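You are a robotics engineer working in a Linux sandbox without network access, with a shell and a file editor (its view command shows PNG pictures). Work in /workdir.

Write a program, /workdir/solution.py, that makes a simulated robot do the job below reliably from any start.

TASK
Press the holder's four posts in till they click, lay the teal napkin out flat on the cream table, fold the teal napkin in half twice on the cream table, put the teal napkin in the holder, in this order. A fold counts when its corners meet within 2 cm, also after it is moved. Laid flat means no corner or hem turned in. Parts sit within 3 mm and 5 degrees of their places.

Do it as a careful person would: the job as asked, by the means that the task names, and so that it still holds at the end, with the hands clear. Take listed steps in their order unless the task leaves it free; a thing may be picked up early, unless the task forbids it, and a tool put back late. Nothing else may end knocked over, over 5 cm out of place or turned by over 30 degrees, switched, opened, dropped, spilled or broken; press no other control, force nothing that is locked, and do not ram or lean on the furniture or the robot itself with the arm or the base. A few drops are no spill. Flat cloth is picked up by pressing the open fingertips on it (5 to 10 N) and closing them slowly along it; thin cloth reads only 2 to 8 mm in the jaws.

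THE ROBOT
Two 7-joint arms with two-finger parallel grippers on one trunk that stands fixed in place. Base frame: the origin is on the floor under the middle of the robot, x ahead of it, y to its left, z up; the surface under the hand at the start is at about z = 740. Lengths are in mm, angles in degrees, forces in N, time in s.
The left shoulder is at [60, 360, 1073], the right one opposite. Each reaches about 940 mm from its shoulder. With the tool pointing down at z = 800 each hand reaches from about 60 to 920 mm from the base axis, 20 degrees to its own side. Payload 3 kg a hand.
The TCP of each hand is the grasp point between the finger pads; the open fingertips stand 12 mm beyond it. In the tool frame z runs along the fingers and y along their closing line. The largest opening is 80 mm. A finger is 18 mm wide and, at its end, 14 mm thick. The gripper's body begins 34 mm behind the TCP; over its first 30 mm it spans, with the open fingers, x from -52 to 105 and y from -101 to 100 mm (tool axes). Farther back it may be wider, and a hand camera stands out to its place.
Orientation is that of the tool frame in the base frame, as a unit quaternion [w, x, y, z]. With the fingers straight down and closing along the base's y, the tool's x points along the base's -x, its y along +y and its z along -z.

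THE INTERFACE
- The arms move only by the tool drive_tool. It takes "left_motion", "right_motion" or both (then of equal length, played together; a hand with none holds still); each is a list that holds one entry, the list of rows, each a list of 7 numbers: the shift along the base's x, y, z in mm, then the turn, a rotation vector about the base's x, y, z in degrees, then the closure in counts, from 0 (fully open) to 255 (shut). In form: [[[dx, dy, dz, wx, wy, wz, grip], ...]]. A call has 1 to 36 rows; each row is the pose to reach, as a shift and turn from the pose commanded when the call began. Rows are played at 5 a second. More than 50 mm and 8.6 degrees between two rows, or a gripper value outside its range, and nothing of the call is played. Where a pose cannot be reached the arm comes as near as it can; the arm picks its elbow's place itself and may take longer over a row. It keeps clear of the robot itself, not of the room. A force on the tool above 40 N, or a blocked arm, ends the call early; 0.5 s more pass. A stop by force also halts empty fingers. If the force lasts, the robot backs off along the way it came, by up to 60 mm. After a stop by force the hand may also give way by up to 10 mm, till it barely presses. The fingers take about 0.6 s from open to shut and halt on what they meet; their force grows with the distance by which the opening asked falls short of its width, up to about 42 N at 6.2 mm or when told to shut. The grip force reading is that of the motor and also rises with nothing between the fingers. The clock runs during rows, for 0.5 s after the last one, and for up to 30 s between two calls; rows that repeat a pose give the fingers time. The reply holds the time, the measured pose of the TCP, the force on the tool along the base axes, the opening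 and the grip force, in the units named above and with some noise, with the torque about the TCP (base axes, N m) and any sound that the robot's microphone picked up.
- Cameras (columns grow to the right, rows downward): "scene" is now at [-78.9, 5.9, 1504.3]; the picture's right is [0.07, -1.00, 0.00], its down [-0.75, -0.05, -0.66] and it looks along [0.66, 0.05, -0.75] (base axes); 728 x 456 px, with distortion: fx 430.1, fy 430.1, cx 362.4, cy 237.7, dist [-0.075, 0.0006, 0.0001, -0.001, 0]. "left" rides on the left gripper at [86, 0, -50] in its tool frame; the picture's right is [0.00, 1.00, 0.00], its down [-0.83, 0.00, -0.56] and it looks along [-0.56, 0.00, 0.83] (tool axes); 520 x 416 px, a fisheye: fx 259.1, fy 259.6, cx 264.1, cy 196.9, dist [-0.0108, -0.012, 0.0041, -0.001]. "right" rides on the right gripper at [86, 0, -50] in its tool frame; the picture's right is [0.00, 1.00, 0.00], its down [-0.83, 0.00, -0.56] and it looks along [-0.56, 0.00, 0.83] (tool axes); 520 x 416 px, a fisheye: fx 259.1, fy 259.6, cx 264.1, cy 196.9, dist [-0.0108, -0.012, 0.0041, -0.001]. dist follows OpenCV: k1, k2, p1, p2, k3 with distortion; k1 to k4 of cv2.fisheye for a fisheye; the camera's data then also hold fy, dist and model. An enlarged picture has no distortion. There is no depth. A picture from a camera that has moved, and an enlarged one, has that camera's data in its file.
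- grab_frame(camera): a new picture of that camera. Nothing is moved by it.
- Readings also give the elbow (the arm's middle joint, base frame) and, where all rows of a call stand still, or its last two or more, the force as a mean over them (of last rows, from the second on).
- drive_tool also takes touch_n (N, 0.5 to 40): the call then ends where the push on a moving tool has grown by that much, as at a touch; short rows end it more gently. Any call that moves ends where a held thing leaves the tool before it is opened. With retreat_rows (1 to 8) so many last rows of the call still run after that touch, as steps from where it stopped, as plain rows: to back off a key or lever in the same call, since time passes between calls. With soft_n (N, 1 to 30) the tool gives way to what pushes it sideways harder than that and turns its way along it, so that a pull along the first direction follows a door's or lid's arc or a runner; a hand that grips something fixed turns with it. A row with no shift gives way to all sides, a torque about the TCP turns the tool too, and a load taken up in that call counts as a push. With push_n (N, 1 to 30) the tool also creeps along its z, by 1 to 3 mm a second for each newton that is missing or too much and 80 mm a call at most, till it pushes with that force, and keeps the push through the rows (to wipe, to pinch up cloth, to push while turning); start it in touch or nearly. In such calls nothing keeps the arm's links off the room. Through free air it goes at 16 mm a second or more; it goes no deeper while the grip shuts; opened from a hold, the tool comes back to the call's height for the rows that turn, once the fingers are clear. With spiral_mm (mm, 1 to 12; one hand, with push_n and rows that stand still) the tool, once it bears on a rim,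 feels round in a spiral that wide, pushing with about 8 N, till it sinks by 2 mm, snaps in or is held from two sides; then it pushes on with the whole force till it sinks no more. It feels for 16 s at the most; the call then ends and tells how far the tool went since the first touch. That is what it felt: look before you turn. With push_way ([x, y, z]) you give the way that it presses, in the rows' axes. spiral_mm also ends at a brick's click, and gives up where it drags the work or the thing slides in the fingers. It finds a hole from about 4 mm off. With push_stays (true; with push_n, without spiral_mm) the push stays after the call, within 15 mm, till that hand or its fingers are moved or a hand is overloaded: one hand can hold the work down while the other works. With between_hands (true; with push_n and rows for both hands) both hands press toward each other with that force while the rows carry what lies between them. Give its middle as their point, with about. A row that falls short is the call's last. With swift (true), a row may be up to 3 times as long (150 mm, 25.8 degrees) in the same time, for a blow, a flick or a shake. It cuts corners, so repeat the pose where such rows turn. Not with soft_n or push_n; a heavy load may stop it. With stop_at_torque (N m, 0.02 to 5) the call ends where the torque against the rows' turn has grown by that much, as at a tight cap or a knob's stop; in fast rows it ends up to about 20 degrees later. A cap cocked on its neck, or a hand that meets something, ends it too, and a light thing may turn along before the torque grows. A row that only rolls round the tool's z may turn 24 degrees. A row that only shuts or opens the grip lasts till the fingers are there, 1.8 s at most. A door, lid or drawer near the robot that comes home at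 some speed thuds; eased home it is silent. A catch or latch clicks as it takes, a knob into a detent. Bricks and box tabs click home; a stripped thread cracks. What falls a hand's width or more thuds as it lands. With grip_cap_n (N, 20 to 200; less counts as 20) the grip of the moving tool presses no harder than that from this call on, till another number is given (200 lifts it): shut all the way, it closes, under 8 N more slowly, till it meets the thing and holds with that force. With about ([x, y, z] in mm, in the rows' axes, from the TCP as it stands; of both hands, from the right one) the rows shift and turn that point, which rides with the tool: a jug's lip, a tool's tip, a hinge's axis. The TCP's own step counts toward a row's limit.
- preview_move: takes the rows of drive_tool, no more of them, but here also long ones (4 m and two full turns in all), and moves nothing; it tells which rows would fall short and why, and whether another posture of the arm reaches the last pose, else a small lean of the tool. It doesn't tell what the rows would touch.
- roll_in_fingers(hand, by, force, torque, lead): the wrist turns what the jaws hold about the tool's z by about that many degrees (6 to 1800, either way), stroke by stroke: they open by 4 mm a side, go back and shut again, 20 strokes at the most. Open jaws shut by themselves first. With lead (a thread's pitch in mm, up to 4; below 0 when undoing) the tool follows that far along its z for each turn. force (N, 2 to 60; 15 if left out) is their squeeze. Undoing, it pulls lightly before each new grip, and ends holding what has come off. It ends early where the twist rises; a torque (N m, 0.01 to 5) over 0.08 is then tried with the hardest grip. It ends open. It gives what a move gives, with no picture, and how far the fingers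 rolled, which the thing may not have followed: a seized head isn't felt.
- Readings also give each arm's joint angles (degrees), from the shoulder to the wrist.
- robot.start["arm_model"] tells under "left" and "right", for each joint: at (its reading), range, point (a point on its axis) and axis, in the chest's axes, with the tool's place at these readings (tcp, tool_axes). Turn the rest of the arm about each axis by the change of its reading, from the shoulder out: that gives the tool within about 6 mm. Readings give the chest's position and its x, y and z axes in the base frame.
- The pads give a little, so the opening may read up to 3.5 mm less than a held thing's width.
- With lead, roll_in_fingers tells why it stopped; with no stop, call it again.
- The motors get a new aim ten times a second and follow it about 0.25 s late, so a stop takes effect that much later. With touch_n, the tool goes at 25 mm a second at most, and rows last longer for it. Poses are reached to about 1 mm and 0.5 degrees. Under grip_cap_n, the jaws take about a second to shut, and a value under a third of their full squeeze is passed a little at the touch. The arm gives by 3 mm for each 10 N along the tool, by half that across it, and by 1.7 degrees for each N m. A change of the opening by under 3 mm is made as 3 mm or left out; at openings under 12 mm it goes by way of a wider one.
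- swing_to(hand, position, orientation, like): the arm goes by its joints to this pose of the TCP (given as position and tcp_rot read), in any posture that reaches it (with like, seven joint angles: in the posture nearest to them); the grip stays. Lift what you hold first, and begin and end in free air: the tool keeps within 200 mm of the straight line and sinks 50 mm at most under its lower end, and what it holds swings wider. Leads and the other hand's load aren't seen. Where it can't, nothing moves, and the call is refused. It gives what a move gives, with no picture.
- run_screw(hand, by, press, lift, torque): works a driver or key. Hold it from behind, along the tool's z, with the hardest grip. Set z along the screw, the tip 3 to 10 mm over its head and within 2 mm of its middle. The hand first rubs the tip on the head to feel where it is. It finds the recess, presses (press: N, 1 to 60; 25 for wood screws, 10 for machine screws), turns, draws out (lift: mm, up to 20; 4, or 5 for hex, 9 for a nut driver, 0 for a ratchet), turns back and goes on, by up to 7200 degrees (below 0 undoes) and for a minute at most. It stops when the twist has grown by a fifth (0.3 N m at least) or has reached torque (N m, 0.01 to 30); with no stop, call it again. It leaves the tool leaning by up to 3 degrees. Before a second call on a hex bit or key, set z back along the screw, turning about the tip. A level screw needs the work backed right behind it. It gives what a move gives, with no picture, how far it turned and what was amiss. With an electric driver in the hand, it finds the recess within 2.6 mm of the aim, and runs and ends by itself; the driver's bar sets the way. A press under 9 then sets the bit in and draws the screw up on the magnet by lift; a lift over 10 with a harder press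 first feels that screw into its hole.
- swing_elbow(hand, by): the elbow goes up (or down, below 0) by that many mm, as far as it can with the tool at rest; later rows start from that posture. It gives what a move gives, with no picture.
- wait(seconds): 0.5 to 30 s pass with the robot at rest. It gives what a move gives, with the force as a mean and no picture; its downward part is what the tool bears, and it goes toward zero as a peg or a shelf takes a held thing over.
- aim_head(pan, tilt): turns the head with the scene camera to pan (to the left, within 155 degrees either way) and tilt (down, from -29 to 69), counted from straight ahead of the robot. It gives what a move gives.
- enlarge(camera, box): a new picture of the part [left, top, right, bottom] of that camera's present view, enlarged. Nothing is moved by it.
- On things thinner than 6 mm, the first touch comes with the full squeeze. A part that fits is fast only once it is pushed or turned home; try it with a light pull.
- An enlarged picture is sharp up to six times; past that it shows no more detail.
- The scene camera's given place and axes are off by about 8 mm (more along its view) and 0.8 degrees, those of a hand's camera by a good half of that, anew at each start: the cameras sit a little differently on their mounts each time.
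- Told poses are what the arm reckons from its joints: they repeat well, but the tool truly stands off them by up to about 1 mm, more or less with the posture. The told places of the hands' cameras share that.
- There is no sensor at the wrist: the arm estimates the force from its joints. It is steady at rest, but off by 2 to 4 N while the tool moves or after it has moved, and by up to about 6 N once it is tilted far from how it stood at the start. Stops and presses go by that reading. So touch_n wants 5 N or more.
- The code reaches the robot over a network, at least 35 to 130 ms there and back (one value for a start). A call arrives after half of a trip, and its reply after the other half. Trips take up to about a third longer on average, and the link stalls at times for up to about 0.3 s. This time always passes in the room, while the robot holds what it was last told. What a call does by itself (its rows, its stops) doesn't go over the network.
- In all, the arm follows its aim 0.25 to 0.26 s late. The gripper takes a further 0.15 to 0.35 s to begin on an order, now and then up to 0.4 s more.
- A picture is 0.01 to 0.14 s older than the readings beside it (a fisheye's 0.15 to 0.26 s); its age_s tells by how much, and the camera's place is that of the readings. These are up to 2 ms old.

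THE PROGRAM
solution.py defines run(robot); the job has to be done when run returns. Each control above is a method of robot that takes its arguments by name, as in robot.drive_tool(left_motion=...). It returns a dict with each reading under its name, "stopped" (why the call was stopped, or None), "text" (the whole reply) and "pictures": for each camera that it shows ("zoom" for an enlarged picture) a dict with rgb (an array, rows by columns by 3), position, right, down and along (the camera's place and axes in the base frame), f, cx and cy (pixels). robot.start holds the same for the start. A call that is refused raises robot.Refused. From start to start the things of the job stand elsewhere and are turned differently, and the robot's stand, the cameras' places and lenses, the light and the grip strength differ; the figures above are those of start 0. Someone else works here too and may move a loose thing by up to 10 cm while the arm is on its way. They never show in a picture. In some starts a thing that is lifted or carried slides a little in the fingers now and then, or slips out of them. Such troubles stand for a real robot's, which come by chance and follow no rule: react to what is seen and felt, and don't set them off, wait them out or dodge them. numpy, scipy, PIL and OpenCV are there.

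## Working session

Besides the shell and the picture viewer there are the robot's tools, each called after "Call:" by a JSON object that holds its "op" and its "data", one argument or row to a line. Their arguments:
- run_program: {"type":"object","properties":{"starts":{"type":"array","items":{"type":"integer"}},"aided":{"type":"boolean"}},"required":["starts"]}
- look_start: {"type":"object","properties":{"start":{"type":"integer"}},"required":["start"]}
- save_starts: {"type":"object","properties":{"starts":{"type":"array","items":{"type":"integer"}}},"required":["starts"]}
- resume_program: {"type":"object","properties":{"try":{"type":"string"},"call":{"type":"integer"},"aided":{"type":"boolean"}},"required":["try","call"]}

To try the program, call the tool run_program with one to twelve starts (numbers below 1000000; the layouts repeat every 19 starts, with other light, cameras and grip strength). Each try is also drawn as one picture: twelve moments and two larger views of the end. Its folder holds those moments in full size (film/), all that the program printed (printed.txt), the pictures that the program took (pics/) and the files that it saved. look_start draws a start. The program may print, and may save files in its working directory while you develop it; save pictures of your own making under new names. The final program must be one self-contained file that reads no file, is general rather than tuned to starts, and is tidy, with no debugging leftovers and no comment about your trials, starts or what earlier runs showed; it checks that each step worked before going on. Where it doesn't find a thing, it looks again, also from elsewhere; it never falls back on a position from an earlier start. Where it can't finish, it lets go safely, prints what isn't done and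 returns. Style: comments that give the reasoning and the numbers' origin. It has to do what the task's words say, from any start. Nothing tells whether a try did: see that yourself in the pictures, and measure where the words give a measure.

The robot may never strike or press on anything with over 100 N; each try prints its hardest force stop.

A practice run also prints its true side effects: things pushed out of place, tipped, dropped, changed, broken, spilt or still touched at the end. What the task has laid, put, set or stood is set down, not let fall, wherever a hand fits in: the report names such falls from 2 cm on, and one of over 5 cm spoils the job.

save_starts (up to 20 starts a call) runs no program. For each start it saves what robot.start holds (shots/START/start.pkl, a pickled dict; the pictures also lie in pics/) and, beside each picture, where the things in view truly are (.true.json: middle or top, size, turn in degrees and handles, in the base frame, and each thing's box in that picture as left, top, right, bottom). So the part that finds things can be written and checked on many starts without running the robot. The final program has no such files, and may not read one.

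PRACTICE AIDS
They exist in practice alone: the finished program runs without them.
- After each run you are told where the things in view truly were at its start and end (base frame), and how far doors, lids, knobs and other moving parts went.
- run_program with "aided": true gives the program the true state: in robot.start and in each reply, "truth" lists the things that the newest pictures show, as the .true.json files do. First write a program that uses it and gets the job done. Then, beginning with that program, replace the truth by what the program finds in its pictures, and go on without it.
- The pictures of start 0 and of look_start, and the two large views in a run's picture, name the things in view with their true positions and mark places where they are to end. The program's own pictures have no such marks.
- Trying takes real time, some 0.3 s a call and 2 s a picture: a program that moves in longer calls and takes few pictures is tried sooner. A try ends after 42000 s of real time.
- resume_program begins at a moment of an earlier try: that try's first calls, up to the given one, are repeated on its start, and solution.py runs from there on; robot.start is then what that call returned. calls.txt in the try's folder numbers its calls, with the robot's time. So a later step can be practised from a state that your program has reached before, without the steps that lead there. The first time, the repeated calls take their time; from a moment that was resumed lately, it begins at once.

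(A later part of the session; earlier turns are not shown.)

```bash
cd /workdir; python3 /tmp/mv.py '043*' '052*' '055*' '08[589]*' '093*' 2>&1 | tail -20; cat src/layouts.py; python3 - <<'E'
import sys; sys.path.insert(0,'/workdir/src')
from layouts import *
for k in range(19): print(k, layout(k))
E
```

```text
('hi', 'adj', 'hem') 30 28 90 91 92 92 93 93 93 95 95 95 95 95 96 96 96 97 97 97 97 97 98 98 98 98 98 99 99 99 99
('hi', 'adj', 'tips') 6 89 90 93 93 93 94
('hi', 'one', 'tips') 1 86
('lo', 'adj', '') 19 41/232 48/274 50/340 53/309 60/233 63/340 67/239 68/251 69/214 76/277 78/264 79/185 85/274 87/301 89/289 93/280 94/282 94/297 96/282
('lo', 'diag', '') 6 30/179 38/340 40/339 42/205 51/236 75/301
('lo', 'none', '') 4 34 45 46 67
('lo', 'one', '') 15 18 21 22 27 27 27 30 30 34 39 41 49 52 55 56
('lo', 'single0', '') 14 15 17 17 18 18 26 27 28 30 30 32 32 33 35
('lo', 'single1', '') 45 14 14 15 15 15 16 16 17 17 17 18 18 19 19 20 22 24 26 26 27 28 28 28 28 28 28 30 30 32 33 34 34 35 35 35 37 39 39 40 40 42 42 43 47 51
import json, numpy as np
def layout(i):
    th={}; posts=[]
    for c in ['scene','left','right']:
        for x in json.load(open(f'/workdir/shots/{i}/pics/000_{c}.true.json'))['things']:
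            if 'post' in x['name']:
                if x['centre'] not in posts: posts.append(x['centre'])
            else: th[x['name']]=x
    th['posts']=posts
    return th
def rect(c,size,yaw):
    a=np.radians(yaw); u=np.array([np.cos(a),np.sin(a)]); v=np.array([-u[1],u[0]])
    return np.array([np.array(c[:2])+sx*u*size[0]/2+sy*v*size[1]/2 for sx,sy in [(-1,-1),(1,-1),(1,1),(-1,1)]])
0 {'napkin holder': {'name': 'napkin holder', 'centre': [604.0, -82.0, 749.0], 'size': [270.0, 270.0, 18.0], 'yaw': -96.0, 'tilt': 0, 'foot_top_z': [740.0, 758.0], 'box': [105, -50, 400, 154]}, 'teal napkin': {'name': 'teal napkin', 'centre': [692.0, 213.0, 761.0], 'corners': [[653.0, 93.0, 747.0], [778.0, 303.0, 748.0], [718.0, 358.0, 741.0], [602.0, 145.0, 752.0]], 'top_z': 816.0, 'own_corners': [[635.0, 243.0, 756.0], [653.0, 93.0, 747.0], [706.0, 264.0, 787.0], [718.0, 358.0, 741.0]], 'lies_open': 0.2, 'box': [367, 48, 485, 174]}, 'cream table': {'name': 'cream table', 'top': [720.0, 70.0, 740.0], 'size': [990.0, 690.0], 'yaw': -90.0}, 'holder': {'name': 'holder', 'top': [604.0, -82.0, 758.0], 'size': [228.0, 228.0], 'yaw': -96.0}, 'drilled block': {'name': 'drilled block', 'centre': [592.0, 456.0, 749.0], 'size': [40.0, 200.0, 18.0], 'yaw': -97.0, 'tilt': 0, 'foot_top_z': [740.0, 758.0], 'box': [472, 19, 547, 149]}, 'posts': [[518.0, 465.0, 778.0], [568.0, 459.0, 778.0], [617.0, 452.0, 778.0], [667.0, 446.0, 778.0]]}
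1 {'napkin holder': {'name': 'napkin holder', 'centre': [653.0, -169.0, 749.0], 'size': [270.0, 270.0, 18.0], 'yaw': 137.0, 'tilt': 0, 'foot_top_z': [740.0, 758.0], 'box': [128, 134, 306, 286]}, 'teal napkin': {'name': 'teal napkin', 'centre': [605.0, 169.0, 763.0], 'corners': [[598.0, 62.0, 753.0], [669.0, 75.0, 741.0], [602.0, 304.0, 750.0], [507.0, 269.0, 741.0]], 'top_z': 807.0, 'own_corners': [[535.0, 127.0, 744.0], [669.0, 75.0, 741.0], [593.0, 183.0, 806.0], [507.0, 269.0, 741.0]], 'lies_open': 0.19, 'box': [329, 160, 437, 242]}, 'cream table': {'name': 'cream table', 'top': [670.0, 20.0, 740.0], 'size': [990.0, 690.0], 'yaw': -90.0}, 'holder': {'name': 'holder', 'top': [653.0, -169.0, 758.0], 'size': [228.0, 228.0], 'yaw': 137.0}, 'drilled block': {'name': 'drilled block', 'centre': [505.0, 400.0, 749.0], 'size': [40.0, 200.0, 18.0], 'yaw': -102.0, 'tilt': 0, 'foot_top_z': [740.0, 758.0], 'box': [444, 115, 507, 211]}, 'posts': [[431.0, 416.0, 778.0], [480.0, 405.0, 778.0], [529.0, 394.0, 778.0], [578.0, 384.0, 778.0]]}
2 {'napkin holder': {'name': 'napkin holder', 'centre': [452.0, -187.0, 749.0], 'size': [270.0, 270.0, 18.0], 'yaw': 17.0, 'tilt': 0, 'foot_top_z': [740.0, 758.0], 'box': [17, -69, 259, 174]}, 'teal napkin': {'name': 'teal napkin', 'centre': [498.0, 251.0, 762.0], 'corners': [[467.0, 152.0, 751.0], [567.0, 194.0, 748.0], [486.0, 383.0, 759.0], [416.0, 355.0, 741.0]], 'top_z': 805.0, 'own_corners': [[417.0, 235.0, 749.0], [541.0, 153.0, 741.0], [486.0, 258.0, 794.0], [416.0, 355.0, 741.0]], 'lies_open': 0.19, 'box': [359, 25, 502, 152]}, 'cream table': {'name': 'cream table', 'top': [570.0, 70.0, 740.0], 'size': [990.0, 690.0], 'yaw': -90.0}, 'holder': {'name': 'holder', 'top': [452.0, -187.0, 758.0], 'size': [228.0, 228.0], 'yaw': 17.0}, 'drilled block':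 {'name': 'drilled block', 'centre': [552.0, 445.0, 749.0], 'size': [40.0, 200.0, 18.0], 'yaw': -78.0, 'tilt': 0, 'foot_top_z': [740.0, 758.0], 'box': [464, 74, 523, 189]}, 'posts': [[478.0, 430.0, 778.0], [527.0, 440.0, 778.0], [576.0, 450.0, 778.0], [625.0, 460.0, 778.0]]}
3 {'napkin holder': {'name': 'napkin holder', 'centre': [489.0, -148.0, 749.0], 'size': [270.0, 270.0, 18.0], 'yaw': 110.0, 'tilt': 0, 'foot_top_z': [740.0, 758.0], 'box': [29, -82, 295, 164]}, 'teal napkin': {'name': 'teal napkin', 'centre': [570.0, 209.0, 763.0], 'corners': [[546.0, 110.0, 751.0], [653.0, 167.0, 751.0], [553.0, 346.0, 747.0], [482.0, 321.0, 741.0]], 'top_z': 805.0, 'own_corners': [[502.0, 184.0, 741.0], [620.0, 110.0, 742.0], [523.0, 212.0, 777.0], [482.0, 321.0, 741.0]], 'lies_open': 0.18, 'box': [337, 27, 485, 158]}, 'cream table': {'name': 'cream table', 'top': [620.0, 70.0, 740.0], 'size': [990.0, 690.0], 'yaw': -90.0}, 'holder': {'name': 'holder', 'top': [489.0, -148.0, 758.0], 'size': [228.0, 228.0], 'yaw': 110.0}, 'drilled block': {'name': 'drilled block', 'centre': [462.0, 394.0, 749.0], 'size': [40.0, 200.0, 18.0], 'yaw': -105.0, 'tilt': 0, 'foot_top_z': [740.0, 758.0], 'box': [425, -29, 545, 135]}, 'posts': [[389.0, 413.0, 778.0], [438.0, 400.0, 778.0], [486.0, 388.0, 778.0], [534.0, 375.0, 778.0]]}
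4 {'napkin holder': {'name': 'napkin holder', 'centre': [570.0, -197.0, 749.0], 'size': [270.0, 270.0, 18.0], 'yaw': -166.0, 'tilt': 0, 'foot_top_z': [740.0, 758.0], 'box': [26, -87, 333, 174]}, 'teal napkin': {'name': 'teal napkin', 'centre': [587.0, 187.0, 760.0], 'corners': [[535.0, 103.0, 742.0], [649.0, 107.0, 749.0], [605.0, 323.0, 758.0], [552.0, 324.0, 743.0]], 'top_z': 805.0, 'own_corners': [[524.0, 158.0, 748.0], [614.0, 77.0, 743.0], [570.0, 203.0, 796.0], [542.0, 314.0, 743.0]], 'lies_open': 0.19, 'box': [392, 7, 535, 141]}, 'cream table': {'name': 'cream table', 'top': [670.0, 20.0, 740.0], 'size': [990.0, 690.0], 'yaw': -90.0}, 'holder': {'name': 'holder', 'top': [570.0, -197.0, 758.0], 'size': [228.0, 228.0], 'yaw': -166.0}, 'drilled block': {'name': 'drilled block', 'centre': [541.0, 347.0, 749.0], 'size': [40.0, 200.0, 18.0], 'yaw': -87.0, 'tilt': 0, 'foot_top_z': [740.0, 758.0], 'box': [477, 18, 546, 141]}, 'posts': [[466.0, 343.0, 778.0], [516.0, 346.0, 778.0], [566.0, 348.0, 778.0], [615.0, 351.0, 778.0]]}
5 {'napkin holder': {'name': 'napkin holder', 'centre': [602.0, -277.0, 749.0], 'size': [270.0, 270.0, 18.0], 'yaw': 7.0, 'tilt': 0, 'foot_top_z': [740.0, 758.0], 'box': [19, -58, 275, 183]}, 'teal napkin': {'name': 'teal napkin', 'centre': [506.0, 133.0, 764.0], 'corners': [[551.0, 59.0, 752.0], [564.0, 253.0, 751.0], [487.0, 221.0, 771.0], [419.0, 73.0, 752.0]], 'top_z': 815.0, 'own_corners': [[424.0, 162.0, 741.0], [468.0, 17.0, 742.0], [467.0, 158.0, 798.0], [529.0, 254.0, 741.0]], 'lies_open': 0.18, 'box': [373, -65, 532, 98]}, 'cream table': {'name': 'cream table', 'top': [620.0, 20.0, 740.0], 'size': [990.0, 690.0], 'yaw': -90.0}, 'holder': {'name': 'holder', 'top': [602.0, -277.0, 758.0], 'size': [228.0, 228.0], 'yaw': 7.0}, 'drilled block':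 {'name': 'drilled block', 'centre': [391.0, 373.0, 749.0], 'size': [40.0, 200.0, 18.0], 'yaw': -54.0, 'tilt': 0, 'foot_top_z': [740.0, 758.0]}, 'posts': [[330.0, 329.0, 778.0], [370.0, 358.0, 778.0], [411.0, 387.0, 778.0], [452.0, 417.0, 778.0]]}
6 {'napkin holder': {'name': 'napkin holder', 'centre': [557.0, -118.0, 749.0], 'size': [270.0, 270.0, 18.0], 'yaw': -16.0, 'tilt': 0, 'foot_top_z': [740.0, 758.0], 'box': [114, 41, 350, 259]}, 'teal napkin': {'name': 'teal napkin', 'centre': [541.0, 256.0, 763.0], 'corners': [[516.0, 155.0, 752.0], [591.0, 160.0, 742.0], [537.0, 389.0, 746.0], [446.0, 345.0, 741.0]], 'top_z': 805.0, 'own_corners': [[476.0, 239.0, 741.0], [591.0, 160.0, 742.0], [516.0, 258.0, 796.0], [446.0, 345.0, 741.0]], 'lies_open': 0.18, 'box': [392, 96, 508, 216]}, 'cream table': {'name': 'cream table', 'top': [670.0, 70.0, 740.0], 'size': [990.0, 690.0], 'yaw': -90.0}, 'holder': {'name': 'holder', 'top': [557.0, -118.0, 758.0], 'size': [228.0, 228.0], 'yaw': -16.0}, 'drilled block': {'name': 'drilled block', 'centre': [565.0, 449.0, 749.0], 'size': [40.0, 200.0, 18.0], 'yaw': -82.0, 'tilt': 0, 'foot_top_z': [740.0, 758.0], 'box': [484, 125, 534, 227]}, 'posts': [[491.0, 439.0, 778.0], [540.0, 446.0, 778.0], [590.0, 453.0, 778.0], [639.0, 460.0, 778.0]]}
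7 {'napkin holder': {'name': 'napkin holder', 'centre': [490.0, -12.0, 749.0], 'size': [270.0, 270.0, 18.0], 'yaw': 87.0, 'tilt': 0, 'foot_top_z': [740.0, 758.0], 'box': [76, -1, 376, 222]}, 'teal napkin': {'name': 'teal napkin', 'centre': [484.0, 291.0, 764.0], 'corners': [[458.0, 200.0, 742.0], [541.0, 198.0, 746.0], [493.0, 419.0, 743.0], [418.0, 423.0, 741.0]], 'top_z': 812.0, 'own_corners': [[411.0, 277.0, 741.0], [541.0, 198.0, 746.0], [450.0, 296.0, 812.0], [418.0, 423.0, 741.0]], 'lies_open': 0.18, 'box': [375, 60, 518, 184]}, 'cream table': {'name': 'cream table', 'top': [570.0, 120.0, 740.0], 'size': [990.0, 690.0], 'yaw': -90.0}, 'holder': {'name': 'holder', 'top': [490.0, -12.0, 758.0], 'size': [228.0, 228.0], 'yaw': 87.0}, 'drilled block': {'name': 'drilled block', 'centre': [541.0, 504.0, 749.0], 'size': [40.0, 200.0, 18.0], 'yaw': -102.0, 'tilt': 0, 'foot_top_z': [740.0, 758.0], 'box': [474, 104, 544, 221]}, 'posts': [[468.0, 519.0, 778.0], [517.0, 509.0, 778.0], [566.0, 498.0, 778.0], [614.0, 488.0, 778.0]]}
8 {'napkin holder': {'name': 'napkin holder', 'centre': [662.0, -166.0, 749.0], 'size': [270.0, 270.0, 18.0], 'yaw': -159.0, 'tilt': 0, 'foot_top_z': [740.0, 758.0], 'box': [81, 84, 303, 289]}, 'teal napkin': {'name': 'teal napkin', 'centre': [540.0, 145.0, 761.0], 'corners': [[574.0, 43.0, 742.0], [605.0, 221.0, 745.0], [530.0, 270.0, 743.0], [499.0, 68.0, 741.0]], 'top_z': 805.0, 'own_corners': [[470.0, 153.0, 741.0], [574.0, 43.0, 742.0], [544.0, 207.0, 798.0], [519.0, 263.0, 742.0]], 'lies_open': 0.16, 'box': [336, 72, 481, 183]}, 'cream table': {'name': 'cream table', 'top': [670.0, 20.0, 740.0], 'size': [990.0, 690.0], 'yaw': -90.0}, 'holder': {'name': 'holder', 'top': [662.0, -166.0, 758.0], 'size': [228.0, 228.0], 'yaw': -159.0}, 'drilled block':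 {'name': 'drilled block', 'centre': [541.0, 384.0, 749.0], 'size': [40.0, 200.0, 18.0], 'yaw': -111.0, 'tilt': 0, 'foot_top_z': [740.0, 758.0], 'box': [461, 75, 545, 201]}, 'posts': [[471.0, 411.0, 778.0], [518.0, 393.0, 778.0], [564.0, 375.0, 778.0], [611.0, 357.0, 778.0]]}
9 {'napkin holder': {'name': 'napkin holder', 'centre': [627.0, -216.0, 749.0], 'size': [270.0, 270.0, 18.0], 'yaw': -7.0, 'tilt': 0, 'foot_top_z': [740.0, 758.0], 'box': [95, 4, 354, 213]}, 'teal napkin': {'name': 'teal napkin', 'centre': [584.0, 126.0, 763.0], 'corners': [[571.0, 28.0, 753.0], [664.0, 64.0, 750.0], [577.0, 261.0, 741.0], [506.0, 239.0, 741.0]], 'top_z': 800.0, 'own_corners': [[520.0, 113.0, 741.0], [644.0, 35.0, 742.0], [511.0, 170.0, 769.0], [506.0, 239.0, 741.0]], 'lies_open': 0.17, 'box': [381, 34, 516, 164]}, 'cream table': {'name': 'cream table', 'top': [670.0, 20.0, 740.0], 'size': [990.0, 690.0], 'yaw': -90.0}, 'holder': {'name': 'holder', 'top': [627.0, -216.0, 758.0], 'size': [228.0, 228.0], 'yaw': -7.0}, 'drilled block': {'name': 'drilled block', 'centre': [658.0, 391.0, 749.0], 'size': [40.0, 200.0, 18.0], 'yaw': -69.0, 'tilt': 0, 'foot_top_z': [740.0, 758.0], 'box': [498, 102, 542, 202]}, 'posts': [[588.0, 363.0, 778.0], [634.0, 382.0, 778.0], [681.0, 400.0, 778.0], [727.0, 418.0, 778.0]]}
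10 {'napkin holder': {'name': 'napkin holder', 'centre': [660.0, -147.0, 749.0], 'size': [270.0, 270.0, 18.0], 'yaw': -4.0, 'tilt': 0, 'foot_top_z': [740.0, 758.0], 'box': [116, 110, 330, 277]}, 'teal napkin': {'name': 'teal napkin', 'centre': [615.0, 203.0, 764.0], 'corners': [[639.0, 83.0, 742.0], [681.0, 296.0, 743.0], [566.0, 335.0, 761.0], [567.0, 104.0, 752.0]], 'top_z': 809.0, 'own_corners': [[531.0, 192.0, 741.0], [639.0, 83.0, 742.0], [626.0, 292.0, 747.0], [586.0, 328.0, 741.0]], 'lies_open': 0.18, 'box': [372, 126, 502, 228]}, 'cream table': {'name': 'cream table', 'top': [670.0, 20.0, 740.0], 'size': [990.0, 690.0], 'yaw': -90.0}, 'holder': {'name': 'holder', 'top': [660.0, -147.0, 758.0], 'size': [228.0, 228.0], 'yaw': -4.0}, 'drilled block': {'name': 'drilled block', 'centre': [565.0, 346.0, 749.0], 'size': [40.0, 200.0, 18.0], 'yaw': -82.0, 'tilt': 0, 'foot_top_z': [740.0, 758.0], 'box': [467, 95, 527, 213]}, 'posts': [[491.0, 335.0, 778.0], [541.0, 342.0, 778.0], [590.0, 350.0, 778.0], [640.0, 357.0, 778.0]]}
11 {'napkin holder': {'name': 'napkin holder', 'centre': [669.0, -214.0, 749.0], 'size': [270.0, 270.0, 18.0], 'yaw': -94.0, 'tilt': 0, 'foot_top_z': [740.0, 758.0], 'box': [75, 28, 301, 226]}, 'teal napkin': {'name': 'teal napkin', 'centre': [649.0, 181.0, 763.0], 'corners': [[666.0, 65.0, 741.0], [703.0, 308.0, 753.0], [603.0, 307.0, 741.0], [594.0, 86.0, 751.0]], 'top_z': 804.0, 'own_corners': [[565.0, 176.0, 741.0], [666.0, 65.0, 741.0], [644.0, 150.0, 794.0], [603.0, 307.0, 741.0]], 'lies_open': 0.2, 'box': [373, 69, 499, 184]}, 'cream table': {'name': 'cream table', 'top': [770.0, 20.0, 740.0], 'size': [990.0, 690.0], 'yaw': -90.0}, 'holder': {'name': 'holder', 'top': [669.0, -214.0, 758.0], 'size': [228.0, 228.0], 'yaw': -94.0}, 'drilled block':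 {'name': 'drilled block', 'centre': [682.0, 357.0, 749.0], 'size': [40.0, 200.0, 18.0], 'yaw': -101.0, 'tilt': 0, 'foot_top_z': [740.0, 758.0], 'box': [460, 97, 530, 207]}, 'posts': [[608.0, 372.0, 778.0], [657.0, 362.0, 778.0], [706.0, 352.0, 778.0], [755.0, 342.0, 778.0]]}
12 {'napkin holder': {'name': 'napkin holder', 'centre': [530.0, -87.0, 749.0], 'size': [270.0, 270.0, 18.0], 'yaw': 88.0, 'tilt': 0, 'foot_top_z': [740.0, 758.0], 'box': [55, -27, 293, 174]}, 'teal napkin': {'name': 'teal napkin', 'centre': [564.0, 233.0, 761.0], 'corners': [[567.0, 114.0, 742.0], [653.0, 320.0, 750.0], [553.0, 374.0, 743.0], [495.0, 136.0, 752.0]], 'top_z': 803.0, 'own_corners': [[481.0, 232.0, 764.0], [567.0, 114.0, 742.0], [587.0, 325.0, 754.0], [542.0, 364.0, 741.0]], 'lies_open': 0.21, 'box': [321, 39, 473, 165]}, 'cream table': {'name': 'cream table', 'top': [620.0, 70.0, 740.0], 'size': [990.0, 690.0], 'yaw': -90.0}, 'holder': {'name': 'holder', 'top': [530.0, -87.0, 758.0], 'size': [228.0, 228.0], 'yaw': 88.0}, 'drilled block': {'name': 'drilled block', 'centre': [578.0, 418.0, 749.0], 'size': [40.0, 200.0, 18.0], 'yaw': -116.0, 'tilt': 0, 'foot_top_z': [740.0, 758.0], 'box': [426, 56, 518, 180]}, 'posts': [[510.0, 451.0, 778.0], [555.0, 429.0, 778.0], [600.0, 407.0, 778.0], [645.0, 385.0, 778.0]]}
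13 {'napkin holder': {'name': 'napkin holder', 'centre': [694.0, -195.0, 749.0], 'size': [270.0, 270.0, 18.0], 'yaw': -16.0, 'tilt': 0, 'foot_top_z': [740.0, 758.0], 'box': [119, 93, 319, 279]}, 'teal napkin': {'name': 'teal napkin', 'centre': [655.0, 217.0, 766.0], 'corners': [[632.0, 116.0, 751.0], [706.0, 115.0, 753.0], [667.0, 317.0, 795.0], [574.0, 306.0, 779.0]], 'top_z': 812.0, 'own_corners': [[589.0, 203.0, 741.0], [706.0, 115.0, 753.0], [639.0, 191.0, 812.0], [574.0, 306.0, 779.0]], 'lies_open': 0.16, 'box': [393, 141, 511, 226]}, 'cream table': {'name': 'cream table', 'top': [770.0, 20.0, 740.0], 'size': [990.0, 690.0], 'yaw': -90.0}, 'holder': {'name': 'holder', 'top': [694.0, -195.0, 758.0], 'size': [228.0, 228.0], 'yaw': -16.0}, 'drilled block': {'name': 'drilled block', 'centre': [674.0, 335.0, 749.0], 'size': [40.0, 200.0, 18.0], 'yaw': -79.0, 'tilt': 0, 'foot_top_z': [740.0, 758.0], 'box': [462, 139, 506, 238]}, 'posts': [[600.0, 321.0, 778.0], [650.0, 330.0, 779.0], [699.0, 339.0, 778.0], [748.0, 349.0, 778.0]]}
14 {'napkin holder': {'name': 'napkin holder', 'centre': [519.0, -75.0, 749.0], 'size': [270.0, 270.0, 18.0], 'yaw': 15.0, 'tilt': 0, 'foot_top_z': [740.0, 758.0], 'box': [92, 9, 352, 243]}, 'teal napkin': {'name': 'teal napkin', 'centre': [459.0, 200.0, 767.0], 'corners': [[512.0, 99.0, 741.0], [482.0, 342.0, 756.0], [405.0, 347.0, 741.0], [430.0, 108.0, 742.0]], 'top_z': 827.0, 'own_corners': [[388.0, 167.0, 745.0], [512.0, 99.0, 741.0], [444.0, 160.0, 820.0], [405.0, 347.0, 741.0]], 'lies_open': 0.17, 'box': [357, 44, 515, 168]}, 'cream table': {'name': 'cream table', 'top': [620.0, 70.0, 740.0], 'size': [990.0, 690.0], 'yaw': -90.0}, 'holder': {'name': 'holder', 'top': [519.0, -75.0, 758.0], 'size': [228.0, 228.0], 'yaw': 15.0}, 'drilled block':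 {'name': 'drilled block', 'centre': [542.0, 460.0, 749.0], 'size': [40.0, 200.0, 18.0], 'yaw': -89.0, 'tilt': 0, 'foot_top_z': [740.0, 758.0], 'box': [482, 112, 540, 218]}, 'posts': [[467.0, 458.0, 778.0], [517.0, 459.0, 778.0], [567.0, 461.0, 778.0], [617.0, 462.0, 778.0]]}
15 {'napkin holder': {'name': 'napkin holder', 'centre': [468.0, -175.0, 749.0], 'size': [270.0, 270.0, 18.0], 'yaw': -46.0, 'tilt': 0, 'foot_top_z': [740.0, 758.0], 'box': [54, -52, 326, 222]}, 'teal napkin': {'name': 'teal napkin', 'centre': [533.0, 186.0, 760.0], 'corners': [[522.0, 71.0, 751.0], [595.0, 81.0, 748.0], [591.0, 297.0, 744.0], [414.0, 277.0, 741.0]], 'top_z': 808.0, 'own_corners': [[474.0, 135.0, 746.0], [595.0, 81.0, 748.0], [514.0, 290.0, 769.0], [414.0, 277.0, 741.0]], 'lies_open': 0.23, 'box': [346, 56, 491, 202]}, 'cream table': {'name': 'cream table', 'top': [570.0, 20.0, 740.0], 'size': [990.0, 690.0], 'yaw': -90.0}, 'holder': {'name': 'holder', 'top': [468.0, -175.0, 758.0], 'size': [228.0, 228.0], 'yaw': -46.0}, 'drilled block': {'name': 'drilled block', 'centre': [567.0, 332.0, 749.0], 'size': [40.0, 200.0, 18.0], 'yaw': -92.0, 'tilt': 0, 'foot_top_z': [740.0, 758.0], 'box': [443, 110, 508, 223]}, 'posts': [[492.0, 334.0, 778.0], [542.0, 333.0, 778.0], [592.0, 331.0, 778.0], [641.0, 330.0, 778.0]]}
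16 {'napkin holder': {'name': 'napkin holder', 'centre': [546.0, -122.0, 749.0], 'size': [270.0, 270.0, 18.0], 'yaw': -94.0, 'tilt': 0, 'foot_top_z': [740.0, 758.0], 'box': [91, 56, 333, 248]}, 'teal napkin': {'name': 'teal napkin', 'centre': [467.0, 211.0, 762.0], 'corners': [[398.0, 146.0, 753.0], [501.0, 133.0, 766.0], [530.0, 323.0, 748.0], [435.0, 329.0, 744.0]], 'top_z': 805.0, 'own_corners': [[387.0, 223.0, 741.0], [462.0, 109.0, 742.0], [444.0, 224.0, 805.0], [435.0, 329.0, 744.0]], 'lies_open': 0.18, 'box': [379, 48, 504, 176]}, 'cream table': {'name': 'cream table', 'top': [570.0, 20.0, 740.0], 'size': [990.0, 690.0], 'yaw': -90.0}, 'holder': {'name': 'holder', 'top': [546.0, -122.0, 758.0], 'size': [228.0, 228.0], 'yaw': -94.0}, 'drilled block': {'name': 'drilled block', 'centre': [391.0, 355.0, 749.0], 'size': [40.0, 200.0, 18.0], 'yaw': -98.0, 'tilt': 0, 'foot_top_z': [740.0, 758.0], 'box': [453, -1, 548, 161]}, 'posts': [[317.0, 365.0, 778.0], [367.0, 358.0, 778.0], [416.0, 352.0, 778.0], [466.0, 345.0, 778.0]]}
17 {'napkin holder': {'name': 'napkin holder', 'centre': [789.0, -148.0, 749.0], 'size': [270.0, 270.0, 18.0], 'yaw': -139.0, 'tilt': 0, 'foot_top_z': [740.0, 758.0], 'box': [167, 147, 371, 302]}, 'teal napkin': {'name': 'teal napkin', 'centre': [638.0, 153.0, 761.0], 'corners': [[674.0, 39.0, 742.0], [673.0, 287.0, 743.0], [602.0, 302.0, 741.0], [596.0, 64.0, 742.0]], 'top_z': 810.0, 'own_corners': [[578.0, 132.0, 741.0], [674.0, 39.0, 742.0], [628.0, 227.0, 783.0], [602.0, 302.0, 741.0]], 'lies_open': 0.2, 'box': [383, 133, 497, 209]}, 'cream table': {'name': 'cream table', 'top': [770.0, 20.0, 740.0], 'size': [990.0, 690.0], 'yaw': -90.0}, 'holder': {'name': 'holder', 'top': [789.0, -148.0, 758.0], 'size': [228.0, 228.0], 'yaw': -139.0}, 'drilled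 block': {'name': 'drilled block', 'centre': [699.0, 372.0, 749.0], 'size': [40.0, 200.0, 18.0], 'yaw': -59.0, 'tilt': 0, 'foot_top_z': [740.0, 758.0], 'box': [488, 161, 509, 237]}, 'posts': [[635.0, 333.0, 778.0], [678.0, 359.0, 778.0], [720.0, 385.0, 778.0], [763.0, 410.0, 778.0]]}
18 {'napkin holder': {'name': 'napkin holder', 'centre': [729.0, -228.0, 749.0], 'size': [270.0, 270.0, 18.0], 'yaw': 179.0, 'tilt': 0, 'foot_top_z': [740.0, 758.0], 'box': [109, 211, 250, 305]}, 'teal napkin': {'name': 'teal napkin', 'centre': [659.0, 144.0, 759.0], 'corners': [[627.0, 26.0, 741.0], [770.0, 201.0, 750.0], [694.0, 284.0, 744.0], [570.0, 82.0, 741.0]], 'top_z': 806.0, 'own_corners': [[580.0, 145.0, 752.0], [627.0, 26.0, 741.0], [686.0, 213.0, 778.0], [682.0, 274.0, 741.0]], 'lies_open': 0.21, 'box': [310, 202, 418, 279]}, 'cream table': {'name': 'cream table', 'top': [770.0, 20.0, 740.0], 'size': [990.0, 690.0], 'yaw': -90.0}, 'holder': {'name': 'holder', 'top': [729.0, -228.0, 758.0], 'size': [228.0, 228.0], 'yaw': 179.0}, 'drilled block': {'name': 'drilled block', 'centre': [675.0, 385.0, 749.0], 'size': [40.0, 200.0, 18.0], 'yaw': -81.0, 'tilt': 0, 'foot_top_z': [740.0, 758.0], 'box': [432, 201, 471, 271]}, 'posts': [[601.0, 374.0, 778.0], [650.0, 382.0, 778.0], [700.0, 389.0, 778.0], [749.0, 397.0, 778.0]]}
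```

```bash
cd /workdir; grep -h "stop:" runs/0[4-9]*/log.txt | sed 's/.*stop: //; s/row [0-9]*//; s/{.*//; s/[0-9.]\+/N/g' | cut -c1-110 | sort | uniq -c | sort -rn | head -20; grep -h -A2 -B1 "no longer\|slipp\|left the\|lost" runs/093*/log.txt runs/055*/log.txt | cut -c1-220 | head -40
```

```text
    304 stopped in  (left hand): the force on the tool changed by as much as was asked; the commanded pose now li 
    266 stopped in  (right hand): the force on the tool changed by as much as was asked; the commanded pose now l 
    182 stopped in  (left hand): the force on the tool passed its limit at N N (the readings are from after the  
    165 stopped in  (left hand): the arm was blocked (forearm on something outside); the commanded pose is now th 
     46 stopped in  (left hand): the force on the tool changed by as much as was asked; the commanded pose now l 
     44 stopped in  (left hand): the arm was blocked; the commanded pose is now the measured one 
     39 stopped in  (right hand): the force on the tool changed by as much as was asked; the commanded pose now  
     37 stopped in  (left hand): the held thing left the tool; the commanded pose is now the measured one 
     34 stopped in  (right hand): the held thing left the tool; the commanded pose is now the measured one 
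     27 stopped in  (right hand): the force on the tool passed its limit at N N (the readings are from after the 
     12 stopped in  (left hand): the arm was blocked (forearm on something outside); the commanded pose is now t 
      8 stopped in  (left hand): the force on the tool passed its limit at N N (the readings are from after the 
      5 stopped in  (right hand): the force on the tool passed its limit at N N (the readings are from after th 
      2 stopped in  (right hand): the force on the tool changed by as much as was asked (hand on the other arm);  
      1 stopped in  (left hand): the force on the tool passed its limit at N N (the readings are from after th 
  shift right [0.  1.5] 0.97
      stop: stopped in row 9 (left hand): the held thing left the tool; the commanded pose is now the measured one {'left': <[525.6 308.1 754.1] yaw 61 lean [ 0.2 -0. ]>, 'right': <[484.8  37.  754.1] yaw -45 lean [0.1 0
  pinch <[525.4 310.8 752. ] yaw 61 lean [0. 0.]> <[484.4  34.8 752. ] yaw -45 lean [ 0. -0.]> off [ 1.6 -0.3  0.2] [ 1.8  0.1 -0.1] F [10.2 10. ] w [1.8, 2.1] t 803.0
      stop: stopped in row 4 (right hand): the force on the tool changed by as much as was asked; the commanded pose now l {'left': <[ 854.8  281.7 1106.3] yaw 70 lean [48.2  0.2]>, 'right': <[ 854.     4.6 1106.9] yaw -
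--
  shift left [-1.5  0. ] 0.94
      stop: stopped in row 9 (left hand): the held thing left the tool; the commanded pose is now the measured one {'left': <[821.2 126.2 755.7] yaw -41 lean [ 9.4 -7.9]>}
  pinch <[819.8 126.4 753.6] yaw -41 lean [ 9.1 -7.9]> off [ 1.8  0.1 -0.1] F [7.7] w [1.9] t 1416.9
  hang 0 [1.9] | open 0.11 top 1218 hems 270 109 268 63 diag 307 243 z [ 795 1052 1101  839]
--
  grip right <[ 582.5 -198.1  792. ] yaw 46 lean [0. 0.]> w 14.0 t 284.4
      stop: stopped in row 13 (right hand): the held thing left the tool; the commanded pose is now the measured one {'right': <[ 718.8 -168.5  792.6] yaw -1 lean [-0.1  0.2]>}
    slid <[ 583.7 -197.3  792. ] yaw 46 lean [0. 0.]> <[ 750. -162.  792.] yaw -12 lean [0. 0.]> [-0.5 -1.1  0. ] [0.0, -0.04, 0.02]
   holder [ 760.1 -257.7   41.7] 0.71 [44 42 67 61]
--
  grip right <[ 678.6 -168.1  792. ] yaw 38 lean [0. 0.]> w 13.9 t 310.5
      stop: stopped in row 5 (right hand): the held thing left the tool; the commanded pose is now the measured one {'right': <[ 722.9 -164.2  791.1] yaw 12 lean [-0.4  0.1]>}
    slid <[ 679.6 -167.4  792. ] yaw 38 lean [0. 0.]> <[ 750. -162.  792.] yaw -4 lean [0. 0.]> [-0.2 -2.1  0.3] [0.18, -0.12, 0.05]
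   holder [ 760.4 -257.9   40.5] 0.7 [42 42 67 62]
--
  grip right <[ 680.4 -167.1  792. ] yaw 38 lean [0. 0.]> w 13.9 t 330.9
      stop: stopped in row 5 (right hand): the held thing left the tool; the commanded pose is now the measured one {'right': <[ 727.  -163.6  792.7] yaw 10 lean [-0.3 -0. ]>}
    slid <[ 681.9 -165.9  792. ] yaw 38 lean [0. 0.]> <[ 750. -162.  792.] yaw -3 lean [0. 0.]> [-0.9 -1.9 -1. ] [0.11, -0.08, 0.02]
   holder [ 761.1 -257.1   38.3] 0.69 [43 39 67 62]
--
  grip right <[ 684.5 -163.2  792. ] yaw 37 lean [0. 0.]> w 13.9 t 356.0
      stop: stopped in row 5 (right hand): the held thing left the tool; the commanded pose is now the measured one {'right': <[ 731.2 -161.3  792.3] yaw 10 lean [0.2 0. ]>}
    slid <[ 686.  -162.2  792. ] yaw 37 lean [0. 0.]> <[ 750. -162.  792.] yaw -2 lean [0. 0.]> [ 0.7 -2.2 -2.1] [0.2, 0.04, 0.02]
   holder [ 762.2 -255.8   35.7] 0.71 [43 38 67 63]
--
  grip right <[ 690.  -158.1  792. ] yaw 36 lean [0. 0.]> w 13.9 t 377.7
      stop: stopped in row 6 (right hand): the held thing left the tool; the commanded pose is now the measured one {'right': <[ 733.6 -160.4  791.8] yaw 9 lean [-0.2  0.2]>}
    slid <[ 691.5 -157.6  792. ] yaw 36 lean [0. 0.]> <[ 750. -162.  792.] yaw -0 lean [0. 0.]> [ 0.9  0.2 -0.4] [-0.1, 0.0, -0.11]
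lane 181 near 227 between -67 406
--
      ELBOW [-34.0, 411.0, 1380.9] <[ 435.   334.5 1107.6] yaw -188 lean [ 0.1 -0. ]> [18.5, -33.2, -12.8, 144.6, -7.5, 68.0, -177.9]
      stop: stopped in row 3 (right hand): the held thing left the tool; the commanded pose is now the measured one {'left': <[ 435.   334.5 1107.6] yaw -188 lean [ 0.1 -0. ]>, 'right': <[ 436.    28.8 1107. ] yaw 169 le
  taut 293 298 [-2.4 -1.7] [-1.9 -2.3]
  hang 298 [0.0, 0.0] | open 0.29 top 784 hems 306 119 318 158 diag 420 228 z [745 751 741 750]
--
```

```bash
cd /workdir; grep -H "  hang " runs/0[4-9]*/log.txt | awk -F'[][]' '{n=split($2,a,","); z=0; for(i=1;i<=n;i++) if(a[i]+0<0.9) z++; print $1, "n",n,"lost",z}' | sed 's/\/log.txt:  hang [0-9]*//' | sort | uniq -c | grep -v "lost 0"; grep -h "  hang " runs/0[4-9]*/log.txt | wc -l; grep -H "held thing left" runs/0[4-9]*/log.txt | python3 -c "
import sys,re
for l in sys.stdin:
    z=[float(x.split()[2]) for x in re.findall(r'<\[([^\]]*)\]',l)]
    if z and max(z)>800: print(l.split('/')[1], re.search(r'row \d+ \(\w+',l).group(0), z)
"
```

```text
      1 runs/042_start9  n 2 lost 1
      1 runs/043_start2  n 2 lost 1
      1 runs/049_start7  n 2 lost 1
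      1 runs/093_start21  n 2 lost 2
      1 runs/093_start26  n 2 lost 1
726
042_start9 row 9 (right [1002.9, 1002.6]
043_start0 row 4 (right [889.9]
043_start0 row 3 (right [802.0]
043_start11 row 15 (left [889.9]
043_start2 row 15 (left [1106.8, 1107.8]
043_start2 row 6 (left [1107.0, 1106.7]
043_start5 row 18 (left [843.9]
043_start7 row 16 (left [851.6]
043_start7 row 5 (left [889.7]
049_start7 row 6 (right [1106.9, 1106.9]
052_start0 row 5 (left [890.0]
052_start0 row 7 (left [902.9]
052_start0 row 15 (right [829.4]
052_start1 row 5 (right [839.3]
052_start10 row 5 (right [1064.5, 1065.1]
052_start11 row 13 (right [890.5]
052_start13 row 21 (right [843.2]
052_start2 row 16 (left [889.8]
052_start2 row 14 (right [890.2]
052_start5 row 19 (right [843.2]
052_start8 row 12 (right [890.1]
090_start8 row 6 (right [890.0]
093_start21 row 3 (right [1107.6, 1107.0]
093_start26 row 9 (left [1107.4, 1106.9]
093_start32 row 7 (left [869.9]
093_start32 row 11 (right [890.8]
093_start35 row 3 (left [844.2]
093_start35 row 14 (left [889.7]
093_start35 row 4 (right [871.1]
```

```bash
cd /workdir; python3 /tmp/ik.py 2>&1 | sed 's/\. / /g; s/  */ /g' | cut -c1-200; grep -h ELBOW runs/093*/log.txt | sed 's/lean.*>//; s/\.[0-9]//g; s/  */ /g' | awk 'NR%3==0' | cut -c1-130
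```

```text
0 19 [ 16 -32 -11.][ 33 -26 -23.][ 40 -7 -23.][ 35 24 -12.][ 51 -14 -33.][ 50 -30 -35.] [56.1, -32.6, -41.1] [ 31 468 1380.]
0 20 [ 17 -32 -11.][ 34 -26 -23.][ 42 -6 -22.][ 36 24 -11.][ 52 -13 -32.][ 51 -25 -33.] [48.7, -24.3, -31.3] [ 51 442 1389.]
0 21 [ 16 -32 -16.][ 32 -28 -33.][ 38 -10 -40.][ 31 25 -24.][ 47 -21 -50.][ 51 -40 -41.] [41.2, -35.1, -31.9] [ 6 514 1356.]
0 35 [ 20 -33 -12.][ 41 -27 -25.][ 49 -6 -25.][ 44 24 -14.][ 57 -14 -33.][ 55 -30 -32.] [43.6, -27, -20.3] [ 41 463 1382.]
0 36 [ 1 -32 4.][ 4 -26 9.][ 7 -8 18.][10 23 12.][ 5 -12 20.][ 5 -13 16.] [73.6, -20.3, -53.1] [ 64 337 1399.]
0.05 19 [ 12 -32 -7.][ 25 -25 -16.][ 30 -6 -12.][21 23 -0.][ 25 -12 -6.][ 26 -26 -11.] [56.1, -32.6, -41.1] [ 10 402 1393.]
0.05 20 [ 12 -32 -7.][ 26 -25 -15.][ 31 -6 -11.][22 23 1.][ 26 -11 -5.][ 26 -21 -8.] [48.7, -24.3, -31.3] [ 30 387 1397.]
0.05 21 [ 11 -31 -12.][ 23 -26 -25.][ 25 -8 -27.][ 15 23 -11.][ 18 -15 -19.][ 25 -31 -17.] [41.2, -35.1, -31.9] [ -18 423 1384.]
0.05 35 [ 15 -32 -8.][ 32 -25 -17.][ 36 -6 -12.][28 23 -1.][ 27 -12 -2.][ 28 -26 -5.] [43.6, -27, -20.3] [ 9 396 1394.]
0.05 36 [ -0 -32 5.][ 1 -26 12.][ 4 -8 21.][10 23 12.][ 8 -12 16.][ 8 -13 13.] [73.6, -20.3, -53.1] [ 66 341 1399.]
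0.2 19 [ 7 -32 -3.][ 21 -25 -12.][24 -6 -6.][ 9 23 9.][ 5 -12 14.][ 19 -25 -5.] [56.1, -32.6, -41.1] [ 5 386 1394.]
0.2 20 [ 8 -32 -3.][ 22 -24 -11.][25 -6 -5.][10 24 10.][ 5 -12 16.][ 15 -21 3.] [48.7, -24.3, -31.3] [ 23 365 1398.]
0.2 21 [ 6 -31 -8.][ 19 -25 -20.][ 19 -8 -20.][-1 22 1.][ -4 -14 4.][ 18 -30 -11.] [41.2, -35.1, -31.9] [ -21 404 1386.]
0.2 35 [ 10 -32 -4.][ 28 -25 -13.][30 -6 -6.][14 23 9.][ 6 -13 20.][ 18 -25 4.] [43.6, -27, -20.3] [ 0 374 1394.]
0.2 36 [ -3 -33 7.][ -2 -26 15.][ 2 -8 23.][15 22 9.][ 16 -12 8.][ 12 -13 9.] [73.6, -20.3, -53.1] [ 67 346 1399.]
 ELBOW [3, 462, 1377] <[ 434 264. 1106] yaw -164 [43, -33, -25, 142, -14, 68, -136]
 ELBOW [38, 488, 1373] <[ 431 264 1020. ] yaw -170 [56, -32, -41, 151, -25, 56, -135]
 ELBOW [-0, 470, 1374] <[ 434 276 1107] yaw -206 [43, -34, -27, 143, -16, 69, -179]
 ELBOW [39, 412, 1394] <[434 238 997] yaw -162 [37, -22, -19, 152, -9, 48, -136]
 ELBOW [1, 437, 1385] <[ 432. 257 1080] yaw -198 [36, -30, -19, 145, -11, 64, -173]
 ELBOW [-5, 474, 1372] <[ 438 321 1074] yaw -186 [41, -35, -31, 146, -20, 65, -162]
 ELBOW [-20, 467, 1371] <[ 434 332 1107] yaw -182 [36, -36, -27, 143, -16, 70, -163]
 ELBOW [-19, 457, 1375] <[ 457 397 1206] yaw -188 [32, -34, -28, 127, -16, 83, -177]
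 ELBOW [-24, 433, 1380] <[ 434 306 1107] yaw -177 [28, -33, -17, 144, -10, 68, -159]
 ELBOW [354, 450, 1184] <[562 86. 770] yaw 3 [-30, 62, 60, 114, -72, 54, 74]
 ELBOW [352, 450, 1185] <[563 85 771] yaw 3 [-30, 62, 60, 114, -72, 54, 74]
 ELBOW [156, 448, 1372] <[442 139 974] yaw -44 [-78, 24, 108, 141, -26, 55, 5]
 ELBOW [56, 433, 1391] <[ 400 171 1050] yaw -63 [-123, 24, 153, 143, -8, 67, -25]
 ELBOW [46, 417, 1394] <[ 401 171 1049] yaw -63 [-131, 23, 160, 143, -5, 66, -28]
 ELBOW [65, 444, 1388] <[ 402 172. 1048] yaw -62 [-117, 25, 147, 142, -11, 67, -23]
 ELBOW [54, 425, 1393] <[ 402 172 1047] yaw -62 [-126, 23, 155, 143, -7, 66, -27]
 ELBOW [56, 443, 1388] <[ 403 173 1071] yaw -62 [-121, 26, 151, 140, -10, 70, -24]
 ELBOW [26, 432, 1390] <[ 426 211 1049] yaw -184 [43, -27, -20, 147, -11, 58, -152]
 ELBOW [13, 432, 1387] <[ 425 218 1077] yaw -189 [40, -28, -17, 144, -9, 63, -159]
 ELBOW [9, 429, 1388] <[ 422 250 1185] yaw -203 [38, -28, -15, 127, -9, 88, -177]
 ELBOW [7, 433, 1387] <[ 421 257 1206] yaw -209 [38, -29, -16, 125, -9, 91, -184]
 ELBOW [105, 439, 1386] <[468 208 987] yaw -7 [73, -20, -53, 145, -21, 49, 30]
 ELBOW [97, 420, 1392] <[468 209 986] yaw -7 [66, -17, -45, 145, -17, 48, 26]
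```

```bash
cd /workdir; mkdir -p bak/c12; cp src/[a-h]_*.py src/zdev.py bak/c12/; cat /tmp/ed.py; grep -n "Hands\|heap_aside\|STRAIGHT_DOWN\|slide_holder" src/d_posts.py; grep -h "  pinch" runs/101_start11/log.txt runs/100_start11/log.txt runs/093_start24/log.txt | tail -4 | cut -c1-200; grep -n "def run" -A22 runs/088_start11/solution.py | tail -32
```

```text
def sub(path, old, new, cnt=1):
    t=open(path).read()
    assert t.count(old)>=1, (path, old[:60])
    open(path,'w').write(t.replace(old,new) if cnt==0 else t.replace(old,new,cnt))
def between(path, a, b, new):
    t=open(path).read(); i=t.index(a); j=t.index(b,i) if b else len(t)
    open(path,'w').write(t[:i]+new+t[j:])
A,B,C,D,E_,F,G=['/workdir/src/%s.py'%n for n in('a_core','b_vision','c_room','d_posts','e_shape','f_cloth','g_napkin')]
4:STRAIGHT_DOWN = [0.0, 0.0, -1.0]
157:            room.slide_holder(room.holder + at(60 * unit(room.holder[:2] - post[:2]), 0), 20, 20)
266:        Hands(self.room).heap_aside(outline, [] if places is None else places)
295:            self.rig.set_jaws([hand], 0.0, rest=4, push_n=force, push_way=STRAIGHT_DOWN)
434:            room.slide_holder(np.r_[places[best], room.holder[2]], 25, 45)
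445:                room.slide_holder(np.r_[within_reach("right", room.holder, 620.0), room.holder[2]], 20, 20)
  pinch <[751.8 210.7 752. ] yaw -10 lean [ 0. -0.]> <[701.6 -76.7 752. ] yaw -10 lean [ 0. -0.]> off [ 1.5  0.2 -0.2] [ 2.2  0.1 -0. ] F [8.  6.2] w [2.3, 2.3] t 2176.1
  pinch <[472.  232.6 752.9] yaw -1 lean [-6.   0.1]> <[461.7 -70.4 752. ] yaw -1 lean [ 0. -0.]> off [ 1.2  0.2 -0.2] [ 1.9  0.1 -0.1] F [5.3 7.8] w [2.1, 2.2] t 2306.5
  pinch <[474.4  90.3 752. ] yaw -61 lean [ 0. -0.]> <[540.1 -35.6 753.9] yaw 119 lean [-7.2 13.2]> off [1.2 0.2 0.1] [ 1.4 -0.1 -0.2] F [6.  8.5] w [3.5, 11.7] t 2361.7
  pinch <[586.  174.9 752.7] yaw -60 lean [ 2.5 -4.3]> <[656.7  51.8 753.4] yaw 120 lean [-5.   8.7]> off [ 1.6 -0.3  0. ] [1.8 0.3 0.1] F [6.6 6.9] w [3.9, 4.8] t 2474.6
2344-    left_to_do = ["posts pressed in", "napkin laid flat, folded twice and put in the holder"]
2345-    try:
2346-        if not (room.survey() or room.survey()):
2347-            raise Trouble("the holder's holes could not be made out")
2348-        Posts(room).run()
2349-        left_to_do.pop(0)
2350-        log("posts done", room.rig.now["time_s"])  # DEV
2351-        Napkin(room).run()
2352-        left_to_do.pop(0)
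2353-    except Trouble as trouble:
2354-        print(f"Not done: {'; '.join(left_to_do)} ({trouble}).")
2355-    if room.home is not None:
2356-        room.slide_holder(room.home)
2357-    room.park()
2358-    Napkin(room).see("end", HOLDER_Z + 6)  # DEV
2359-
2360-
2361-SAVED=[]
2362-def nap(rig):
2363-    t=rig.now.get('truth') or []; t=t['things'] if isinstance(t,dict) else t
2364-    return next((x for x in t if x['name']=='teal napkin'),None)
--
2409:def run(robot):
2410-    room=Room(robot); restore(room); room.in_block=[1,2,3]; n=Napkin(room); o=n.see('s0')
2411-    if o.width>230:
2412-        n.fold_first(o); probe(n.hands,'after'); o=n.see('f1'); log('misfit',n.strip_misfit(o))
2413-    for k in range(3):
2414-        if o.width<230 and o.length>300: n.fold_second(o); probe(n.hands,'after'); o=n.see('f2'); log('misfit',n.square_misfit(o))
2415-    if o.length<240: n.put_in_holder(o)
2416-
2417-
2418-STATE=b'gASVWgMAAAAAAAB9lCiMBW1vdW50lH2UKIwFc2NlbmWUjBZudW1weS5fY29yZS5tdWx0aWFycmF5lIwMX3JlY29uc3RydWN0lJOUjAVudW1weZSMB25kYXJyYXmUk5RLAIWUQwFilIeUUpQoSwFLBoWUaAeMBWR0eXBllJOUjAJmOJSJiIeUUpQoSwOMATyUTk5OSv////9K/////0sAdJRiiUMw+PoGverhuj/0xIoz0vrkP6wEUve/W9G/yiaBxWb3D0DVz1a6+O8SwE3DDbbNrjBAlHSUYowEbGVmdJRoBmgJSwCFlGgLh5RSlChLAUsGhZRoE4lDMGNrFB2JsME/pDqkcwjzx7/FYMifsp6xP1lKSu9KoxVAqJOAjH+REECv75ts17vGv5R0lGKMBXJpZ2h0lGgGaAlLAIWUaAuHlFKUKEsBSwaFlGgTiUMwzFYQJpXAtb/DEceahAW8P095D+LBiMQ/ymXt99GpBEAt/2WluNARwEwSonCQCRZAlHSUYnWMBWNyZWFtlH2UKGgDaAZoCUsAhZRoC4eUUpQoSwFLA4WUaBCMAmY0lImIh5RSlChLA2gUTk5OSv////9K/////0sAdJRiiUMM94qVPZTWxD2euqBAlHSUYmgYaAZoCUsAhZRoC4eUUpQoSwFLA4WUaC6JQwwBG989F+j3PXp+nECUdJRiaB9oBmgJSwCFlGgLh5RSlChLAUsDhZRoLolDDD9urT2LzrU98EqcQJR0lGJ1jAV0YWJsZZRoBmgJSwCFlGgLh5RSlChLAUsDhZRoE4lDGAAAAAAAIIhAAAAAAAAAMkAAAAAAAADwv5R0lGKMBmhvbGRlcpRoBmgJSwCFlGgLh5RSlChLAUsDhZRoE4lDGJdEPhy3hIRAMO34m8/QdMBIhroB6CL/v5R0lGKMBWJsb2NrlGgGaAlLAIWUaAuHlFKUKEsBSwOFlGgTiUMYhbOArfJUhUB0apbDJlB2QIgV1x5X/CfAlHSUYowEaG9tZZRoBmgJSwCFlGgLh5RSlChLAUsDhZRoE4lDGKeOwgrg6IRAxfPrxwTYasBSftGHcPkTwJR0lGKMBGxhbmWUaASMBnNjYWxhcpSTlGgTQwiUt2p9K51VQJSGlFKUjAZzZWF0ZWSUj5QoSwGQdS4='
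```

```bash
cd /workdir; cat > /tmp/w14.py <<'E'
import sys,pickle,glob,numpy as np
sys.path.insert(0,'/workdir/src')
from dev import load_mod
m=load_mod()
rows=[]
for f in sorted(glob.glob('/workdir/runs/0[589]*/seen.pkl')):
    try: D=pickle.load(open(f,'rb'))
    except Exception: continue
    for i,d in enumerate(D):
        if d['tag']!='corner' or not d['truth']: continue
        v=m.View(d['picture'],d['mount']); C=np.array(d['truth']['own_corners'])
        k=np.argmin(np.linalg.norm(C[:,:2]-(v.eye+100*v.axes[:,2])[:2],axis=1)); out=m.unit(C[k,:2]-C[:,:2].mean(0))
        grid=m.level_grid(C[k,:2],out,m.left_of(out),(-70,70),(-70,70)); cloth=m.cloth_in(v,d['cream'],grid)
        end=max(np.flatnonzero(cloth.sum(1)>2),default=0)
        if end<30: continue
        rows.append((f.split('/')[-2],i,k,round(-(end/2-70)),int(C[k,2]-740),cloth[end-12].sum()/2,cloth[end-28].sum()/2,round((v.eye[:2]-C[k,:2])@out)))
R=np.array([r[2:] for r in rows],float); print(len(R))
flat=R[(R[:,1]>-5)&(R[:,2]<7)]; print('flat w6',np.percentile(flat[:,3],[0,10,50,90,97,100]),'w14',np.percentile(flat[:,4],[0,10,50,90,97,100]))
for r in rows:
    if r[3]<=-5 or r[4]>=7: print(*r)
E
python3 /tmp/w14.py
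```

```text
40
flat w6 [14.5 15.6 18.2 21.1 21.7 22. ] w14 [30.5 31.9 35.2 38.5 38.7 39. ]
051_start7 1 1 -10 13 40.0 58.5 37
051_start7 2 1 4 14 32.0 51.5 21
051_start7 3 1 3 14 31.5 51.0 23
051_start7 4 1 3 14 31.5 51.5 24
055_start1 21 1 -13 1 27.0 60.0 44
055_start1 22 1 -17 1 54.5 71.5 45
055_start10 22 1 -12 1 37.5 51.5 31
055_start10 23 1 -11 1 37.0 51.5 35
055_start11 17 1 0 13 33.5 48.5 22
055_start11 18 1 4 12 28.5 44.5 25
055_start2 23 3 2 7 18.0 36.0 26
055_start2 24 3 2 9 17.5 35.0 27
055_start6 14 1 0 26 27.0 45.5 -2
055_start6 15 1 2 26 30.5 49.5 8
094_start24 1 3 2 14 34.5 51.5 32
094_start24 2 3 2 13 34.5 52.0 33
094_start24 3 3 2 13 34.5 51.5 33
094_start24 4 3 2 13 34.5 52.0 32
094_start24 5 3 1 13 34.0 51.0 33
094_start24 6 3 2 13 35.0 51.5 34
094_start24 7 3 2 13 34.5 52.0 33
094_start24 8 3 2 13 34.0 51.5 34
```

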